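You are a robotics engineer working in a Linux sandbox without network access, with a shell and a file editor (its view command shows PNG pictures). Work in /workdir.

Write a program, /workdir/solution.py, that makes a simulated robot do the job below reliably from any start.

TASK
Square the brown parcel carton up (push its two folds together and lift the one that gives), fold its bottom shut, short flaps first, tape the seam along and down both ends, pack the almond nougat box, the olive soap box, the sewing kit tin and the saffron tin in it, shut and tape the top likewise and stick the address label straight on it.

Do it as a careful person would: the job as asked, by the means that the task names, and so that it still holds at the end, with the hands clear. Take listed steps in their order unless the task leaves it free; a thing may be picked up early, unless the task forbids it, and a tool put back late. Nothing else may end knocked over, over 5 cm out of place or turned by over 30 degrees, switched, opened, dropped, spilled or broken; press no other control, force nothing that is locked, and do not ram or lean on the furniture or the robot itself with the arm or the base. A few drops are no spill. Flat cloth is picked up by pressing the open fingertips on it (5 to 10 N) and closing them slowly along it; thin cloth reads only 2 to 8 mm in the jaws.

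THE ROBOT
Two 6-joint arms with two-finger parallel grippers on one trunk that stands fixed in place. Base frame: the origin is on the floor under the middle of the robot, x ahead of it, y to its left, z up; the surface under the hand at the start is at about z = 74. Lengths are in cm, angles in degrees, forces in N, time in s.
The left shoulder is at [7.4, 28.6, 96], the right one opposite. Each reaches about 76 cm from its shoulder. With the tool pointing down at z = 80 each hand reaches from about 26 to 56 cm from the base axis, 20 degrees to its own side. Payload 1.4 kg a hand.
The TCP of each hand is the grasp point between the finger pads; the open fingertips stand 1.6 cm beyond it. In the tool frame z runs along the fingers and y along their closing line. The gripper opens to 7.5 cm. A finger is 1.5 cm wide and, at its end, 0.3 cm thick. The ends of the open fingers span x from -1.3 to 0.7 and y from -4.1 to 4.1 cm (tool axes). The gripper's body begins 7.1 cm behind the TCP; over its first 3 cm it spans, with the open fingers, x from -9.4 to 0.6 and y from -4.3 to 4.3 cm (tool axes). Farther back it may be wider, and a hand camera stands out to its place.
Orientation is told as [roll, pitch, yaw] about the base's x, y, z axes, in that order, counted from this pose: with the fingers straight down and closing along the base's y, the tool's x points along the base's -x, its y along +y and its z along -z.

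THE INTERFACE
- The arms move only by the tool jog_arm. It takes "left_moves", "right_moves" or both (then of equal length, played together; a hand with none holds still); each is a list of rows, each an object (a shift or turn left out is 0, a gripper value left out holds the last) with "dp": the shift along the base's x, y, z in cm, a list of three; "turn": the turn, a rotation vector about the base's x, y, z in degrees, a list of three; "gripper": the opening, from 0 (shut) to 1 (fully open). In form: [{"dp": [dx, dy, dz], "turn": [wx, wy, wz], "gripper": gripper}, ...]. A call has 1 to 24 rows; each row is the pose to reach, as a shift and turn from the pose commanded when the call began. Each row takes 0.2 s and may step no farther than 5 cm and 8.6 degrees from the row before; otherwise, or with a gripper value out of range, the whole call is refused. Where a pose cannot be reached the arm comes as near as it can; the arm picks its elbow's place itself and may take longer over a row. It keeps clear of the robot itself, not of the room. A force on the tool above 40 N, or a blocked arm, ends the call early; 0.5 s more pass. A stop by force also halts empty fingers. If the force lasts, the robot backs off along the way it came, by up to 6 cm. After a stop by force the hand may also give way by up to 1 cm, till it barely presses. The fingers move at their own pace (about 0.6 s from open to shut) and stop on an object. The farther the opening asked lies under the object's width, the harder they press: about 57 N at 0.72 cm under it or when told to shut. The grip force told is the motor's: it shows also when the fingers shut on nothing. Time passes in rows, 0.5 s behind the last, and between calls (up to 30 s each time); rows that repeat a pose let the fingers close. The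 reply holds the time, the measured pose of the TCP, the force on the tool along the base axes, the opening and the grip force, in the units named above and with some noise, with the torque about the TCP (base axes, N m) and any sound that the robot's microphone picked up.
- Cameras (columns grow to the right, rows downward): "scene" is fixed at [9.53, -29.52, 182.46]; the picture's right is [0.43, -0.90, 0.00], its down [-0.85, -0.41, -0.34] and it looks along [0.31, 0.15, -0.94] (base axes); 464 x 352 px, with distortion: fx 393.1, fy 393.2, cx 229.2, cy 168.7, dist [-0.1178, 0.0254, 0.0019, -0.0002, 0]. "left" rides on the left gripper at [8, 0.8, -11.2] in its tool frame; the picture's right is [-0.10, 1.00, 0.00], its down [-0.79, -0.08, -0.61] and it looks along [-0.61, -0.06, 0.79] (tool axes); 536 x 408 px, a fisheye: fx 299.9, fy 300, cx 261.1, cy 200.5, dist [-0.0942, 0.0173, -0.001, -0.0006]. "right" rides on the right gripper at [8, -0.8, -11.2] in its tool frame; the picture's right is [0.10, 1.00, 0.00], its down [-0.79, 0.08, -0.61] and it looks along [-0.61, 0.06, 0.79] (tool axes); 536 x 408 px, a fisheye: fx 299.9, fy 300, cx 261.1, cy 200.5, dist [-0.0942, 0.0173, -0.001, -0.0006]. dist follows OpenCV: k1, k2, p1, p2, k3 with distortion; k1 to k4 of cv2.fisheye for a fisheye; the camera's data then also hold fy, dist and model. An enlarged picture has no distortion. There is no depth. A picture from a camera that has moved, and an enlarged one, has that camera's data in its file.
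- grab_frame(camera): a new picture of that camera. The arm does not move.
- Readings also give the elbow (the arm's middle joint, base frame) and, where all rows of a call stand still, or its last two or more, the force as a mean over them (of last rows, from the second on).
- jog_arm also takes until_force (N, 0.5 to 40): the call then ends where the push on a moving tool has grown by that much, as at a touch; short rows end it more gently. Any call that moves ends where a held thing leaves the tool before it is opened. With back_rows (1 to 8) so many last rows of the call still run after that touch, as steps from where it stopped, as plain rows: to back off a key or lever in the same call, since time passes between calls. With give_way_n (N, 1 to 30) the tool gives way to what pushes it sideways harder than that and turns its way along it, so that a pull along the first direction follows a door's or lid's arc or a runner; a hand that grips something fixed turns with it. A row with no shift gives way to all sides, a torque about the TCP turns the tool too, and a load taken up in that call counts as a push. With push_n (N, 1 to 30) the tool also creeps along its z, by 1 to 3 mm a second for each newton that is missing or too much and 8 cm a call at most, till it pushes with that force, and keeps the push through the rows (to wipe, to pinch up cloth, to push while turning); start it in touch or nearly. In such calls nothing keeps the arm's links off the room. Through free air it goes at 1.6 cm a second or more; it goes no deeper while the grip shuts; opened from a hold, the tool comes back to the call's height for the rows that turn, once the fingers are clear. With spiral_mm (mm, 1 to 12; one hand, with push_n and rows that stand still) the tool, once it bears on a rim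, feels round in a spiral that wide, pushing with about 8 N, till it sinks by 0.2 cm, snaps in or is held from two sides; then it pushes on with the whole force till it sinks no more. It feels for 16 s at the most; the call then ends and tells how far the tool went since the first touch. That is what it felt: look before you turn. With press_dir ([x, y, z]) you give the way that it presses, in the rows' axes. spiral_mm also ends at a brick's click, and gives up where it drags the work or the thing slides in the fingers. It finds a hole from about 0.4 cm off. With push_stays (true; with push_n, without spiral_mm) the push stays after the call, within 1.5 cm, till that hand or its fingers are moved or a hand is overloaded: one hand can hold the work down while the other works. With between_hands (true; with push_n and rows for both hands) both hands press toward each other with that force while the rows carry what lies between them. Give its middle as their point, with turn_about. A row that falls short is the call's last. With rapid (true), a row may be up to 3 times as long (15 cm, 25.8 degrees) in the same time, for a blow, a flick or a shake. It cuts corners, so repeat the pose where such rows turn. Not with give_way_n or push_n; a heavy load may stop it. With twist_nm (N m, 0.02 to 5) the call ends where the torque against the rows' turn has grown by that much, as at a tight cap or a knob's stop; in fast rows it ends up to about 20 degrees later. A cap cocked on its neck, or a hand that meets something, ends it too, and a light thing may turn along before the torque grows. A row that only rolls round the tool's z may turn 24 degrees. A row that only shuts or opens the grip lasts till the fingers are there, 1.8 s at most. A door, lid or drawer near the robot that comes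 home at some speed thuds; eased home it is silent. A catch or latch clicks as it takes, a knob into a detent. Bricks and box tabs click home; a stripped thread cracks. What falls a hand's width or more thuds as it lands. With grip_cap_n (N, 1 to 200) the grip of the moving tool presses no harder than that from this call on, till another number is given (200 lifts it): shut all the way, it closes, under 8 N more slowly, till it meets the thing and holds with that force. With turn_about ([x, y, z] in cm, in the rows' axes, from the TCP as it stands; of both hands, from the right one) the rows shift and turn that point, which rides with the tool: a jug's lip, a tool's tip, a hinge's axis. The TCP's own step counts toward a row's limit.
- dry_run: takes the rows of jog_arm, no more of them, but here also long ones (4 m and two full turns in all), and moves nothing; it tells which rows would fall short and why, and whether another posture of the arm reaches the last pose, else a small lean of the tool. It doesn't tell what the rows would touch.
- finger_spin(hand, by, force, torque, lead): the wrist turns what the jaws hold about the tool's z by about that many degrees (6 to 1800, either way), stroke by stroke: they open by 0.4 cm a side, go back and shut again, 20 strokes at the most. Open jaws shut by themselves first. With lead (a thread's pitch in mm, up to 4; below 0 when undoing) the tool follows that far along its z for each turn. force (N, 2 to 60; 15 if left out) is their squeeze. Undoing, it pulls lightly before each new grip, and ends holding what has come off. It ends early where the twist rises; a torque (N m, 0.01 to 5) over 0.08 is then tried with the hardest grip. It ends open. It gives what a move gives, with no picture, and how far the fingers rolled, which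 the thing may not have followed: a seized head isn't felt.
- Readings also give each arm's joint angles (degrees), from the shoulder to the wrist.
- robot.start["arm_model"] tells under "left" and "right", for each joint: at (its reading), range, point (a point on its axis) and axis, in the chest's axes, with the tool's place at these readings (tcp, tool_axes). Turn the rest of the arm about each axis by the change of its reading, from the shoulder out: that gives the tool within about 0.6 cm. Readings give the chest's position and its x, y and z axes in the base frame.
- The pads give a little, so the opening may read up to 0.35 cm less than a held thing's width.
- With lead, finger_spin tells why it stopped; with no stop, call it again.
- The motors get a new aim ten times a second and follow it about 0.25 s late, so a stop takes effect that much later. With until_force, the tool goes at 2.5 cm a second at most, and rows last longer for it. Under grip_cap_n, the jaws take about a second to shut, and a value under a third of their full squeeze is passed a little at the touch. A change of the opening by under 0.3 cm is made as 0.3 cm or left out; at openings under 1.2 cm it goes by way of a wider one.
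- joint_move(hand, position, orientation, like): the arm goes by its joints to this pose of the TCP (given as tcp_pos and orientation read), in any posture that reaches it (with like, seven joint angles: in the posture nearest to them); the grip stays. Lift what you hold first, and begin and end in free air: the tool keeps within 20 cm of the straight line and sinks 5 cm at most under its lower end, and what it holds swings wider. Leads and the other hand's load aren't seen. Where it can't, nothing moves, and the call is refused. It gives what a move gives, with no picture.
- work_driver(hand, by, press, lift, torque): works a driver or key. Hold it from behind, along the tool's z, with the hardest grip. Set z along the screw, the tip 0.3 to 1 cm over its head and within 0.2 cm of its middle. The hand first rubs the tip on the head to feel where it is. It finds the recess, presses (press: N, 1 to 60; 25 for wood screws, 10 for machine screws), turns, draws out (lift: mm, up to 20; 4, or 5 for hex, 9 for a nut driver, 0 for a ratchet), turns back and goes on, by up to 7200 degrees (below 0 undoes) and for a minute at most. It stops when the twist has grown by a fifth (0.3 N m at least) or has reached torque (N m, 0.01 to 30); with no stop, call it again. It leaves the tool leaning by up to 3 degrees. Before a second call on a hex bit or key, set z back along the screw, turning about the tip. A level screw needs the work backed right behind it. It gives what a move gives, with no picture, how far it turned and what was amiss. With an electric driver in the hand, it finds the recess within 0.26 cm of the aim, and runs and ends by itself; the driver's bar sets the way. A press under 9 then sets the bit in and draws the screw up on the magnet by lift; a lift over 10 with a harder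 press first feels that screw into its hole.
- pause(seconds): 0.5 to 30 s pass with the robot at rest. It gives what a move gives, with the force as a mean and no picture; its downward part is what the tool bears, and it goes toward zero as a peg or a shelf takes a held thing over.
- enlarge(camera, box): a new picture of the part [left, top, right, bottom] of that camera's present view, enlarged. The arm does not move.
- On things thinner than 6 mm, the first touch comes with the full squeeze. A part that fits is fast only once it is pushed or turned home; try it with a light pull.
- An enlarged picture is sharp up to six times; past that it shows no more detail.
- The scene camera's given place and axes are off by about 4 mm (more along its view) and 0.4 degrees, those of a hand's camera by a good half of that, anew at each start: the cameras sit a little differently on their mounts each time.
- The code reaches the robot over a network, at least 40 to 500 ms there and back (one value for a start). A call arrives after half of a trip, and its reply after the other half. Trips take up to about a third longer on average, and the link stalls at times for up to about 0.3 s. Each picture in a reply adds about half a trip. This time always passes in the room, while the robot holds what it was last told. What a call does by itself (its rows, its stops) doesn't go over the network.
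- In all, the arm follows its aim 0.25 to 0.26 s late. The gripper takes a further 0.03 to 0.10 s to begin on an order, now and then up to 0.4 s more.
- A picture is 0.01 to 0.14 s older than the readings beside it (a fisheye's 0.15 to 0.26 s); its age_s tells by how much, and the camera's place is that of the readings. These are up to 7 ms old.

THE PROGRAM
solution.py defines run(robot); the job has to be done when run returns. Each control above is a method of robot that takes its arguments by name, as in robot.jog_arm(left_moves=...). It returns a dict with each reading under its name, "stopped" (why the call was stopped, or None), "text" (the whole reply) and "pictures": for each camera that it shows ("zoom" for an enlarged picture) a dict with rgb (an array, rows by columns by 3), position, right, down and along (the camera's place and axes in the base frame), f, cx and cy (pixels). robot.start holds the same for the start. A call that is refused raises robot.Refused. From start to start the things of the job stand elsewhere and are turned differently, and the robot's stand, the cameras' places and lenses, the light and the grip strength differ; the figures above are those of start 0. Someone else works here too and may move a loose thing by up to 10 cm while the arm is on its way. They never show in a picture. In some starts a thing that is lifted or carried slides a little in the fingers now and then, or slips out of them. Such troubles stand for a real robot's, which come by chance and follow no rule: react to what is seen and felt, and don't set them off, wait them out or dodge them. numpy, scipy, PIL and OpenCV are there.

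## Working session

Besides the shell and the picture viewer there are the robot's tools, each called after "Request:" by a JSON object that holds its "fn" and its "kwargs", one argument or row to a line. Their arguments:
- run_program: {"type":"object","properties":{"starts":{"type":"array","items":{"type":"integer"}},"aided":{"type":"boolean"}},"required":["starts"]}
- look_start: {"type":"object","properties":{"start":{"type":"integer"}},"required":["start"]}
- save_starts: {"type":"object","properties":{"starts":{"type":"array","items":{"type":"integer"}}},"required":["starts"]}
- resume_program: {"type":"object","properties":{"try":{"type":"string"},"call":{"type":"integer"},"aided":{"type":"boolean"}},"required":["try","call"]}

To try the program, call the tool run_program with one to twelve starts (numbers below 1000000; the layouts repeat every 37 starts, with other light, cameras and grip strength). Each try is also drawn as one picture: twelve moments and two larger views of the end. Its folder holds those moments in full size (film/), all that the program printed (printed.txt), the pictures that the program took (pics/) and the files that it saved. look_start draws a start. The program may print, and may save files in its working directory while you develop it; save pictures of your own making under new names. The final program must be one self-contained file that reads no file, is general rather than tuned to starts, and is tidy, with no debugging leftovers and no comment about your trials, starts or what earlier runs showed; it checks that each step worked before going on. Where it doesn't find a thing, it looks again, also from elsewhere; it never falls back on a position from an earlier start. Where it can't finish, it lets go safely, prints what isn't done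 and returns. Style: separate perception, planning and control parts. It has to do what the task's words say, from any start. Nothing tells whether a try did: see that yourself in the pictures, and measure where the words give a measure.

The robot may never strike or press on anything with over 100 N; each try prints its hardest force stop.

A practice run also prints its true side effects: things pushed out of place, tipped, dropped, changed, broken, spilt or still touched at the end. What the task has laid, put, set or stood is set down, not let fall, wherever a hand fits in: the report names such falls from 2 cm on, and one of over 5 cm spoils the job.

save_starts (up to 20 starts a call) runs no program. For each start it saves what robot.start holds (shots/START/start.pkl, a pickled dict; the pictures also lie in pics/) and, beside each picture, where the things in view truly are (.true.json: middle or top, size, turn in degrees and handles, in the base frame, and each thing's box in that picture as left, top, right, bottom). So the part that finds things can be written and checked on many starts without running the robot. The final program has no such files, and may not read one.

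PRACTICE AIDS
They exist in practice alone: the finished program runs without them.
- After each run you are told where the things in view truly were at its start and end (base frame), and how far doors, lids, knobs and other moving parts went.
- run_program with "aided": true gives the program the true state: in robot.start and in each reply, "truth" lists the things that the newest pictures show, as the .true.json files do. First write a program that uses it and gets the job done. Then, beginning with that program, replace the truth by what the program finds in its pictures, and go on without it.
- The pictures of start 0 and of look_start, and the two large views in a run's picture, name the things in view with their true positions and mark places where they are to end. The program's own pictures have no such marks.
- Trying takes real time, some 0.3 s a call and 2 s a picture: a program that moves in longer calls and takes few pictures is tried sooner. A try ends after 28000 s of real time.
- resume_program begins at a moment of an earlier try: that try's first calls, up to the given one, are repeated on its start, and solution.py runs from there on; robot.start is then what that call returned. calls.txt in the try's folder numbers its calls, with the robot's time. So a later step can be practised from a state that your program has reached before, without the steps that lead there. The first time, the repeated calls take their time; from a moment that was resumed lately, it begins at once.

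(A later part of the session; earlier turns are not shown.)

```bash
cd /workdir; ls; wc -l prog/*.py src/*.py /tmp/lib.py /tmp/fake.py; ls prog/bounds | wc -l; ls shots | wc -l
```

```text
__pycache__
mk.sh
mont.py
pics
prog
res.py
runs
shots
solution.py
src
start0
v
   198 prog/a_geom.py
   121 prog/b_things.py
   101 prog/c_see.py
   143 prog/d_plan.py
   442 prog/d_strokes.py
   164 prog/e_control.py
   441 prog/g_job.py
    56 src/camera.py
    92 src/cheat.py
   150 src/control.py
    65 src/dev.py
   203 src/dev0.py
    19 src/e_flap.py
    25 src/e_gun.py
    13 src/e_roll.py
    28 src/e_sq.py
    35 src/e_square.py
    15 src/e_tip.py
    22 src/e_up.py
   198 src/geom.py
   113 src/label.py
    61 src/pack.py
   246 src/plan.py
    45 src/see.py
   148 src/skills.py
   116 src/sq.py
   125 src/strokes.py
   174 src/tape.py
    34 /tmp/lib.py
    51 /tmp/fake.py
  3644 total
33
84
```

```bash
cd /workdir; cat prog/a_geom.py prog/b_things.py
```

```text
import itertools
import math

import cv2
import numpy as np
from scipy import ndimage, optimize
from scipy.sparse.csgraph import dijkstra
from scipy.spatial.distance import cdist
from scipy.spatial.transform import Rotation

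# ======================================================================================
# Geometry: poses are 4x4 matrices in the base frame, lengths in cm, angles in degrees
# ======================================================================================

TABLE = 74.0
EX, EY, EZ = np.eye(3)
TOOL_DOWN = np.diag([-1.0, 1.0, -1.0])
HANDS = ("left", "right")


def vec(*v):
    return np.array(v, float)


def unit(v):
    v = np.asarray(v, float)
    return v / math.sqrt(v @ v)


def sind(a):
    return np.sin(np.radians(a))


def cosd(a):
    return np.cos(np.radians(a))


def wrap(a, period=360.0):
    return (a + period / 2) % period - period / 2


def rot(axis, angle):
    x, y, z = unit(axis)
    c, s = math.cos(math.radians(angle)), math.sin(math.radians(angle))
    v = 1 - c
    return np.array([[c + x * x * v, x * y * v - z * s, x * z * v + y * s],
                     [y * x * v + z * s, c + y * y * v, y * z * v - x * s],
                     [z * x * v - y * s, z * y * v + x * s, c + z * z * v]])


def from_rotvec(w):
    return Rotation.from_rotvec(w, degrees=True).as_matrix()


def rotvec(R):
    return Rotation.from_matrix(R).as_rotvec(degrees=True)


def pose(p=(0, 0, 0), R=np.eye(3)):
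    T = np.eye(4)
    T[:3, :3], T[:3, 3] = R, p
    return T


def inv(T):
    return pose(-T[:3, :3].T @ T[:3, 3], T[:3, :3].T)


def apply(T, points):
    return np.asarray(points, float) @ T[:3, :3].T + T[:3, 3]


def shifted(T, d):
    return pose(T[:3, 3] + np.asarray(d, float), T[:3, :3])


def turn_about(point, axis, angle):
    R = rot(axis, angle)
    return pose(np.asarray(point, float) - R @ np.asarray(point, float), R)


def blend(A, B, s):
    w = rotvec(B[:3, :3] @ A[:3, :3].T)
    return pose(A[:3, 3] + s * (B[:3, 3] - A[:3, 3]), from_rotvec(s * w) @ A[:3, :3])


def apart(A, B):
    """Distance and angle between two poses."""
    return np.linalg.norm(A[:3, 3] - B[:3, 3]), np.linalg.norm(rotvec(B[:3, :3] @ A[:3, :3].T))


def tool_axes(z, y):
    """Tool orientation with the fingers along z, closing as nearly along y as they can."""
    z = unit(z)
    y = unit(np.asarray(y, float) - z * (z @ np.asarray(y, float)))
    return np.column_stack([np.cross(y, z), y, z])


def down(yaw=0.0, lean=0.0, side=0.0):
    """Fingers down at this yaw; lean swings them away from the camera's side, side to the left."""
    return rot(EZ, yaw) @ rot(EX, side) @ rot(EY, -lean) @ TOOL_DOWN


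def yaw_of(v):
    return math.degrees(math.atan2(v[1], v[0]))


def heading(yaw):
    return vec(cosd(yaw), sind(yaw), 0.0)


# ======================================================================================
# Arm kinematics. Joints: base yaw, shoulder, elbow, wrist pitch, wrist yaw, roll
# ======================================================================================

ARM_FOOT = {"left": vec(6, 30, 96), "right": vec(6, -30, 96)}
MIRROR = {"left": -1.0, "right": 1.0}
JOINT_LOW = vec(-148, -88, 2, -88, 2, -118)
JOINT_HIGH = vec(173, 118, 175, 88, 178, 118)
SHOULDER_OUT, UPPER_ARM, FOREARM, WRIST_LINK = 2.0, 26.4, (24.5, 6.0), 7.4
WRIST_TO_TCP = vec(4.4, 0.0, 16.63)
FLANGE_AXES = np.array([[0.0, 0, 1], [0, 1, 0], [-1, 0, 0]])


def arm_frames(hand, q):
    """Frames at the foot, shoulder, elbow, wrist pitch joint, wrist centre and TCP."""
    m = MIRROR[hand]
    foot = pose(ARM_FOOT[hand], rot(EZ, m * q[0]))
    shoulder = foot @ pose((SHOULDER_OUT, 0, 0), rot(EY, q[1]))
    elbow = shoulder @ pose((0, 0, UPPER_ARM), rot(EY, q[2] - 90))
    pitch = elbow @ pose((FOREARM[0], 0, FOREARM[1]), rot(EY, q[3]))
    wrist = pitch @ pose((WRIST_LINK, 0, 0), rot(EZ, -m * (q[4] - 90)))
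    tcp = wrist @ pose(R=rot(EX, m * q[5]) @ FLANGE_AXES) @ pose(WRIST_TO_TCP)
    return foot, shoulder, elbow, pitch, wrist, tcp


def joints_for(hand, T):
    """Elbow-up joint angles for a TCP pose and their least distance to a limit (below 0: out of reach)."""
    m = MIRROR[hand]
    w = T[:3, 3] - T[:3, :3] @ WRIST_TO_TCP - ARM_FOOT[hand]
    a = math.atan2(w[1], w[0])
    c, s = math.cos(a), math.sin(a)
    R = np.array([[c, s, 0], [-s, c, 0], [0, 0, 1]]) @ T[:3, :3]
    z = R[:, 2]
    swing = math.asin(max(-1.0, min(1.0, z[1])))
    phi = math.atan2(-z[2], z[0])
    if phi < -math.pi / 2:
        phi += 2 * math.pi
    up = vec(math.sin(phi), 0, math.cos(phi))
    roll = math.atan2(R[:, 1] @ up, -R[:, 0] @ up)
    r = math.hypot(w[0], w[1]) - SHOULDER_OUT - WRIST_LINK * math.cos(phi)
    h = w[2] + WRIST_LINK * math.sin(phi)
    fore, d = math.hypot(*FOREARM), math.hypot(r, h)
    spare = UPPER_ARM + fore - d
    bend = math.acos(max(-1.0, min(1.0, (d * d - UPPER_ARM ** 2 - fore ** 2) / (2 * UPPER_ARM * fore))))
    q2 = math.atan2(r, h) - math.atan2(fore * math.sin(bend), UPPER_ARM + fore * math.cos(bend))
    q3 = bend + math.atan2(FOREARM[1], FOREARM[0])
    q = np.degrees([m * a, q2, q3, phi - q2 - q3 + math.pi / 2, math.pi / 2 - m * swing, m * roll])
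    return q, min(np.min(q - JOINT_LOW), np.min(JOINT_HIGH - q), spare * 6.0)


def reach(hand, T):
    return joints_for(hand, T)[1]


JOINT_STIFFNESS = vec(80, 80, 80, 10, 10, 10)


def jacobian(hand, q):
    """Maps joint turns (rad) to the TCP's shift (m) and turn (rad)."""
    m = MIRROR[hand]
    foot, shoulder, elbow, pitch, wrist, tcp = arm_frames(hand, q)
    joints = [(foot, m * EZ), (shoulder, EY), (elbow, EY), (pitch, EY), (wrist, -m * EZ), (wrist, m * EX)]
    J = np.zeros((6, 6))
    for i, (T, a) in enumerate(joints):
        J[3:, i] = T[:3, :3] @ a
        J[:3, i] = np.cross(J[3:, i], tcp[:3, 3] - T[:3, 3]) / 100
    return J


def exerting(hand, T, loads):
    """The pose to command so that the soft arm stands at T while it exerts these (force, point) loads."""
    if not loads:
        return T
    q = joints_for(hand, T)[0]
    wrench = sum(np.concatenate([force, np.cross((point - T[:3, 3]) / 100, force)]) for force, point in loads)
    bent = q + np.degrees(jacobian(hand, q).T @ wrench / JOINT_STIFFNESS)
    return arm_frames(hand, bent)[-1] @ inv(arm_frames(hand, q)[-1]) @ T


def pressing(hand, T, force, point=None):
    return exerting(hand, T, [(np.asarray(force, float), T[:3, 3] if point is None else np.asarray(point, float))])


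def joint_path(hand, A, B, count=12):
    """Poses from A to B along which every joint turns steadily."""
    qa, qb = joints_for(hand, A)[0], joints_for(hand, B)[0]
    return [arm_frames(hand, qa + (qb - qa) * k / count)[-1] for k in range(1, count)] + [B]


# ======================================================================================
# The things of the job. A block is a (frame, half sizes) pair, a ball (x, y, z, radius)
# ======================================================================================

def block(T, size):
    return T, np.asarray(size, float) / 2


def span(low, high):
    return block(pose((vec(*low) + vec(*high)) / 2), vec(*high) - vec(*low))


def placed(T, balls):
    return np.column_stack([apply(T, balls[:, :3]), balls[:, 3]])


def level(x, y, z, yaw):
    return pose((x, y, z), rot(EZ, yaw))


LONG, SHORT, WALL, FLAP, CARD, FLAT = 24.35, 17.35, 10.1, 8.5, 0.35, 41.2
TOP, END = WALL / 2 + CARD, (LONG + CARD) / 2
SIDES = {"left": (EY, LONG), "right": (-EY, LONG), "far": (EX, SHORT), "near": (-EX, SHORT)}


class Carton:
    """The squared carton. Its frame lies amid the walls, y along the long ones, z along the tube.

    place is (x, y, yaw, tilt): at tilt 0 it lies with its +z end to the robot, at 90 it stands.
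    upper and lower hold how far the flaps at its +z and -z ends are folded in (90: shut)."""

    def __init__(self, place, upper=0.0, lower=0.0):
        self.place, self.lower = vec(*place), lower
        self.upper = dict(upper) if isinstance(upper, dict) else dict.fromkeys(SIDES, upper)
        x, y, self.yaw, tilt = self.place
        height = (SHORT + CARD) / 2 * cosd(tilt) + (TOP if lower else WALL / 2 + FLAP) * sind(tilt)
        self.T = pose((x, y, TABLE + height), rot(EZ, self.yaw) @ rot(EY, tilt - 90))

    def moved(self, place):
        return Carton(place, self.upper, self.lower)

    def folded(self, **angles):
        return Carton(self.place, {**self.upper, **angles}, self.lower)

    def shut(self):
        return Carton(self.place, 90, self.lower)

    def outward(self, side):
        return self.T[:3, :3] @ SIDES[side][0]

    def flap_frame(self, side, angle, end=1):
        """Frame on a flap's crease: z along the flap, x out of its outer face."""
        out, across = SIDES[side]
        x, z = out * cosd(angle) + end * EZ * sind(angle), end * EZ * cosd(angle) - out * sind(angle)
        lift = CARD * (side in ("near", "far"))
        return self.T @ pose(out * across / 2 + end * EZ * (WALL / 2 + lift), np.column_stack([x, np.cross(z, x), z]))

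    def blocks(self, without=()):
        found = []
        for side, (out, across) in SIDES.items():
            width = LONG + SHORT - across
            found.append(block(pose(apply(self.T, out * across / 2), self.flap_frame(side, 0)[:3, :3]), (CARD, width, WALL)))
            flaps = [self.flap_frame(side, self.lower, -1)] + [self.flap_frame(side, self.upper[side])] * (side not in without)
            found += [block(frame @ pose((0, 0, FLAP / 2)), (CARD, width, FLAP)) for frame in flaps]
        return found


# The tape gun's frame has x from the handle to the roller and z along the roller.
ROLLER, ROLLER_RADIUS, ROLL, HANDLE = vec(14.1, -5.1, 0), 1.25, vec(3.7, 0.9, 0), vec(-9.0, -1.7, 0)
GUN_WEIGHT, GUN_MIDDLE, GUN_HEIGHT, HANDLE_WIDTH = 4.0, vec(2, 0, 0), 5.8, 2.2
GUN_BODY = np.array([(x, -1.7, 0, 1.6) for x in (-14, -11, -8, -5)] + [(9.5, -4, 0, 2.9)]
                    + [(3.7 + 3.4 * cosd(a), 0.9 + 3.4 * sind(a), z, 2.0) for a in range(0, 360, 45) for z in (-0.9, 0.9)])


def gun_blocks(gun):
    return [block(gun @ pose(middle), size) for middle, size in
            ((HANDLE, (13, 3, 3)), (ROLL, (11, 11, GUN_HEIGHT)), ((12, -3.5, 0), (7, 6, GUN_HEIGHT)))]


# A good's frame lies in its middle, y along its length.
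NOUGAT, SOAP, SEWING, SAFFRON = "almond nougat box", "olive soap box", "sewing kit tin", "saffron tin"
GOODS = {NOUGAT: (5.0, 12.5, 2.6), SOAP: (5.4, 8.5, 3.4), SEWING: (5.6, 9.2, 2.4), SAFFRON: (4.6, 6.6, 2.4)}

# The label's frame lies in its middle, x along its length away from the end that overhangs the feeder.
LABEL, FEEDER_HEIGHT = vec(11.4, 7.6), 7.5


def feeder_blocks(label):
    return [block(label @ pose((2.7, 0, -FEEDER_HEIGHT / 2 - 0.1)), (11.8, 12, FEEDER_HEIGHT))]


def leaflet_blocks(foot, end):
    """The leaflets that lean back behind the work, from the left end of their foot on to the right."""
    return [block(pose((foot, end - 50, TABLE), rot(EY, 32)) @ pose((5, 0, 15.5)), (10, 100, 31.5))]


class Room:
    """What is known to stand around: lists of blocks by name, the poses of loose things, and the carton."""

    def __init__(self):
        self.things = {"table": [span((17, -120, 60), (120, 80, TABLE))],
                       "trunk": [span((-20, -52, 60), (17, 52, 86)), span((-20, -5, 60), (-1, 5, 170))],
                       "wall": [span((-40, 42, 60), (120, 90, 170))]}
        self.poses, self.carton, self.near_edge = {}, None, 17.0

    def put(self, name, T):
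        self.poses[name] = T
        self.things[name] = ([block(T, GOODS[name])] if name in GOODS else gun_blocks(T) if name == "gun" else
                             feeder_blocks(T) if name == "label" else [block(T, (WALL + 2 * FLAP, FLAT, 2))])

    def take(self, name):
        self.things.pop(name, None)
        return self.poses[name]

    def blocks(self, without=()):
        found = [b for name, blocks in self.things.items() if name not in without for b in blocks]
        if self.carton is not None and "carton" not in without:
            found += self.carton.blocks(without)
        return found
```

```bash
cd /workdir; cat prog/c_see.py prog/d_plan.py
```

```text
# ======================================================================================
# Perception
# ======================================================================================

class Camera:
    """A picture with its camera model."""

    def __init__(self, data):
        self.rgb = np.asarray(data["rgb"], np.uint8) if "rgb" in data else None
        self.T = pose(data["position"], Rotation.from_matrix(
            np.column_stack([data["right"], data["down"], data["along"]])).as_matrix())
        self.f = vec(data["f"], data.get("fy", data["f"]))
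        self.c = vec(data["cx"], data["cy"])
        self.dist = np.array(data.get("dist", [0.0] * 5), float)
        self.fisheye = data.get("model") == "fisheye"

    def project(self, points):
        p = apply(inv(self.T), points)
        k = self.dist
        if self.fisheye:
            r = np.maximum(np.hypot(p[..., 0], p[..., 1]), 1e-9)
            t = np.minimum(np.arctan2(r, p[..., 2]), 1.6)
            t2 = t * t
            xy = p[..., :2] * (t * (1 + t2 * (k[0] + t2 * (k[1] + t2 * (k[2] + t2 * k[3])))) / r)[..., None]
        else:
            z = np.maximum(p[..., 2], 1e-3)
            x, y = p[..., 0] / z, p[..., 1] / z
            r2 = np.minimum(x * x + y * y, 1.5)
            s = 1 + r2 * (k[0] + r2 * (k[1] + r2 * k[4]))
            xy = np.stack([x * s + 2 * k[2] * x * y + k[3] * (r2 + 2 * x * x),
                           y * s + k[2] * (r2 + 2 * y * y) + 2 * k[3] * x * y], -1)
        return xy * self.f + self.c

    def rays(self, pixels):
        pixels = np.asarray(pixels, float)
        xy = (pixels - self.c) / self.f
        k = self.dist
        if self.fisheye:
            r = np.maximum(np.linalg.norm(xy, axis=-1), 1e-9)
            t = r.copy()
            for _ in range(12):
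                t2 = t * t
                t = np.minimum(r / (1 + t2 * (k[0] + t2 * (k[1] + t2 * (k[2] + t2 * k[3])))), 1.6)
            d = np.concatenate([xy * (np.sin(t) / r)[..., None], np.cos(t)[..., None]], -1)
        else:
            K = np.eye(3)
            xy = cv2.undistortPoints(xy.reshape(-1, 1, 2), K, k).reshape(xy.shape)
            d = np.concatenate([xy, np.ones_like(xy[..., :1])], -1)
            d /= np.linalg.norm(d, axis=-1, keepdims=True)
        return d @ self.T[:3, :3].T

    def on_plane(self, pixels, z):
        d = self.rays(pixels)
        return self.T[:3, 3] + d * ((z - self.T[2, 3]) / d[..., 2])[..., None]


class Plan:
    """A picture redrawn as a map of the level plane at height z; rows run along x, columns along y."""

    def __init__(self, camera, z, low=(10, -70), high=(90, 70), cell=0.3):
        self.low, self.cell = vec(*low), cell
        self.x, self.y = np.meshgrid(*(np.arange(a, b, cell) for a, b in zip(low, high)), indexing="ij")
        uv = camera.project(np.stack([self.x, self.y, np.full_like(self.x, z)], -1)).astype(np.float32)
        self.rgb = cv2.remap(camera.rgb, uv[..., 0], uv[..., 1], cv2.INTER_LINEAR).astype(np.float32)
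        self.seen = ((uv > 0) & (uv < vec(*camera.rgb.shape[1::-1]) - 1)).all(axis=-1)


def tint(rgb):
    """Log ratios of red and of blue to green: the same in light and shade."""
    logs = np.log(np.asarray(rgb, np.float32) + 6)
    return logs[..., ::2] - logs[..., 1:2]


def table_tint(plan):
    """The commonest greenish tint of a map of the table."""
    tints = tint(cv2.blur(plan.rgb, (3, 3)))[plan.seen & (plan.rgb[..., 1] > 35) & (plan.x > 25)]
    tints = tints[tints.sum(axis=1) < -0.16]
    counts, *edges = np.histogram2d(*tints.T, bins=60, range=[(-0.9, 0.3), (-0.8, 0.4)])
    peak = np.unravel_index(np.argmax(ndimage.gaussian_filter(counts, 1.5)), counts.shape)
    return vec(edges[0][peak[0]], edges[1][peak[1]]) + 0.01


def step_in(profile, width):
    """The index at which a profile rises most."""
    kernel = np.r_[np.ones(width), -np.ones(width)]
    return int(np.argmax(np.convolve(profile, kernel, "valid"))) + width


def find_bounds(camera):
    """The table's near edge (x), its left edge (y), and the foot (x) and left end (y) of the leaflet that stands on it."""
    plan = Plan(camera, TABLE)
    bare = (np.linalg.norm(tint(cv2.blur(plan.rgb, (3, 3))) - table_tint(plan), axis=-1) < 0.11) & plan.seen
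    x, y = plan.x[:, 0], plan.y[0]
    near = x[step_in(bare[x < 42][:, y < 42].mean(axis=1), 8)]
    left = y[::-1][step_in(bare[x > near + 2][:, y > 36].mean(axis=0)[::-1], 8)]
    beyond = x > near + 30
    foot = x[::-1][step_in(bare[beyond][:, (y > left - 75) & (y < left - 45)].mean(axis=1)[::-1], 6)]
    end = y[step_in(bare[(x > foot + 0.5) & (x < foot + 3)].mean(axis=0) * (y > left - 55), 10)]
    return near, left, foot, end


# ======================================================================================
# Planning: the robot is a set of balls, the room a set of blocks
# ======================================================================================

FINGER_END = np.array([(x, y, 1.6) for x in (-1.3, 0.7) for y in (-0.3, 0.3)])
FINGER = ((1.6, -1.3, 0.2), (0.0, -1.8, 0.6), (-1.5, -2.5, 1.2), (-3.5, -4.5, 1.8), (-5.5, -7.3, 2.4))  # z, x, thickness
HAND_BODY = np.array(
    [(x, y, -8.6, 1.5) for x in (-7.9, -4.4, -0.9) for y in (-2.8, 0, 2.8)]
    + [(x, y, -7.2, 0.1) for x in (-9.3, -7, -4.4, -2, 0.5) for y in (-4.2, 4.2)]
    + [(-9.3, y, -7.2, 0.1) for y in (-2, 0, 2)]
    + [(-4.4, 0, -12.5, 3.7), (-4.4, 0, -16.6, 3.7), (1, 0, -12, 1.7), (4, 0, -12, 1.5), (8, 0, -11.7, 2.0)])
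WRIST_BODY = np.array([(7.4, 0, 6.5, 3.0), (0, 0, 0, 3.7)] + [(9.8, y, z, 0.5) for y in (-2.4, 2.4) for z in (6.5, 9)])
UPPER_ARM_BODY = np.array([(0, 0, z, 4.2) for z in (0, 7, 14, 20, 26.4)])
FOREARM_BODY = np.array([(x, 0, 6, 3.7) for x in (3, 7, 11, 15, 20, 24.5)])


def finger_balls(opening, tips):
    return np.array([(x, side * (opening / 2 + thick), z, 0.1) for z, back, thick in FINGER[0 if tips else 2:]
                     for x in (0.6, back / 2, back) for side in (-1, 1)])


class Body:
    """One arm with its hand at some opening, and whatever it holds (balls in the tool frame)."""

    def __init__(self, hand, opening=0.0, held=None, tips=True):
        self.hand = hand
        self.tool = np.vstack([finger_balls(opening, tips), HAND_BODY] + ([] if held is None else [held]))

    def at_joints(self, q):
        _, shoulder, elbow, pitch, _, tcp = arm_frames(self.hand, q)
        return np.vstack([placed(tcp, self.tool), placed(pitch, WRIST_BODY), placed(elbow, FOREARM_BODY),
                          placed(shoulder, UPPER_ARM_BODY)])

    def at(self, T):
        return self.at_joints(joints_for(self.hand, T)[0])


class Obstacles:
    """Blocks, and the balls of the other arm, to keep clear of."""

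    def __init__(self, blocks, balls=None):
        self.middles = np.array([T[:3, 3] for T, _ in blocks])
        self.axes = np.array([T[:3, :3] for T, _ in blocks])
        self.halves = np.array([half for _, half in blocks])
        self.balls = balls

    def gap(self, balls):
        d = np.abs((balls[None, :, :3] - self.middles[:, None]) @ self.axes) - self.halves[:, None]
        least = (np.linalg.norm(np.maximum(d, 0), axis=2) + np.minimum(d.max(axis=2), 0) - balls[:, 3]).min()
        return least if self.balls is None else min(least, arms_gap(balls, self.balls))


def arms_gap(A, B):
    return (cdist(A[:, :3], B[:, :3]) - A[:, 3:] - B[:, 3]).min() - 1.0


def margin(body, stroke, enough=-99.0):
    """The least room (cm) that a stroke of (pose, obstacles) leaves to them and to the arm's limits."""
    solved = [joints_for(body.hand, T) for T, _ in stroke]
    least = min(spare for _, spare in solved) / 4
    for (q, _), (_, obstacles) in zip(solved, stroke):
        if least < enough:
            break
        least = min(least, obstacles.gap(body.at_joints(q)))
    return least


def best_of(body, options, stroke, ample=1.5):
    """Of (cost, choice) options the choice whose stroke leaves most room for the least cost, and that room."""
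    score, found = -99.0, (None, -99.0)
    for cost, choice in sorted(options, key=lambda option: option[0]):
        if ample - cost <= score:
            break
        room = margin(body, stroke(choice), score + cost)
        if min(room, ample) - cost > score:
            score, found = min(room, ample) - cost, (choice, room)
    return found


def touching(point, R, push):
    """TCP pose with the foremost corner of the shut fingertips, along push, at this point."""
    ahead = FINGER_END @ (R.T @ np.asarray(push, float))
    weight = np.exp(6 * (ahead - ahead.max()) / np.linalg.norm(push))
    return pose(np.asarray(point, float) - R @ (weight @ FINGER_END / weight.sum()), R)


def tip_at(point, R):
    return pose(np.asarray(point, float) - R @ FINGER_END.mean(axis=0), R)


def pushing(hand, point, R, push, force):
    """Command that has the shut fingertips push along push with this force at this point."""
    return pressing(hand, touching(point, R, push), force * unit(push), point)


def joint_line(qa, qb, every):
    n = max(1, math.ceil(np.abs((qb - qa) * vec(1.6, 1.5, 1.2, 1, 1, 0.8)).max() / every))
    return [qa + (qb - qa) * k / n for k in range(1, n + 1)]


def rest_pose(hand):
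    """Folded up, where the arm hides little of the table."""
    return pose((24, 29, 108), down(0, 30)) if hand == "left" else pose((18, -50, 106), down(-55, 30))


def route(body, A, B, obstacles):
    """Joint way points from A to B through free air, and the room by which the way falls short."""
    hand = body.hand
    poses = [A, B]
    for T in (A, B):
        back = T @ pose((0, 0, -7))
        poses += [back, shifted(T, 6 * EZ), shifted(T, 13 * EZ), shifted(back, 10 * EZ), shifted(T, 22 * EZ)]
    side = -MIRROR[hand]
    poses += [rest_pose(hand)] + [pose((x, side * y, z), down(side * (y - 30), lean))
                                  for x, y, z, lean in ((36, 28, 100, 10), (38, 26, 112, 55), (42, 8, 112, 55))]
    solved = [joints_for(hand, T) for T in poses]
    nodes = [np.clip(q, JOINT_LOW, JOINT_HIGH) for k, (q, spare) in enumerate(solved) if k < 2 or spare > 1]
    ends = [(T[:3, 3], obstacles.gap(body.at_joints(q))) for T, q in zip((A, B), nodes)]

    def lack(qa, qb):
        worst = 0.0
        for q in joint_line(qa, qb, 4.0):
            tcp = arm_frames(hand, q)[-1][:3, 3]
            wanted = min([2.5] + [gap - 0.4 + 0.12 * np.linalg.norm(tcp - p) for p, gap in ends])
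            worst = max(worst, wanted - obstacles.gap(body.at_joints(q)))
        return worst

    lacks = {}
    costs = np.array([[np.abs(qa - qb).max() + 0.3 * np.abs(qa - qb).sum() + 5 for qb in nodes] for qa in nodes])
    while True:
        before = dijkstra(costs, indices=0, return_predecessors=True)[1]
        way = [1]
        while way[0] != 0:
            way.insert(0, before[way[0]])
        edges = list(zip(way, way[1:]))
        unknown = [edge for edge in edges if edge not in lacks]
        if not unknown:
            return [nodes[k] for k in way], max(lacks[edge] for edge in edges)
        for i, j in unknown:
            lacks[i, j] = lacks[j, i] = lack(nodes[i], nodes[j])
            costs[i, j] = costs[j, i] = costs[i, j] + 400 * lacks[i, j] + 1000 * (lacks[i, j] > 1)
```

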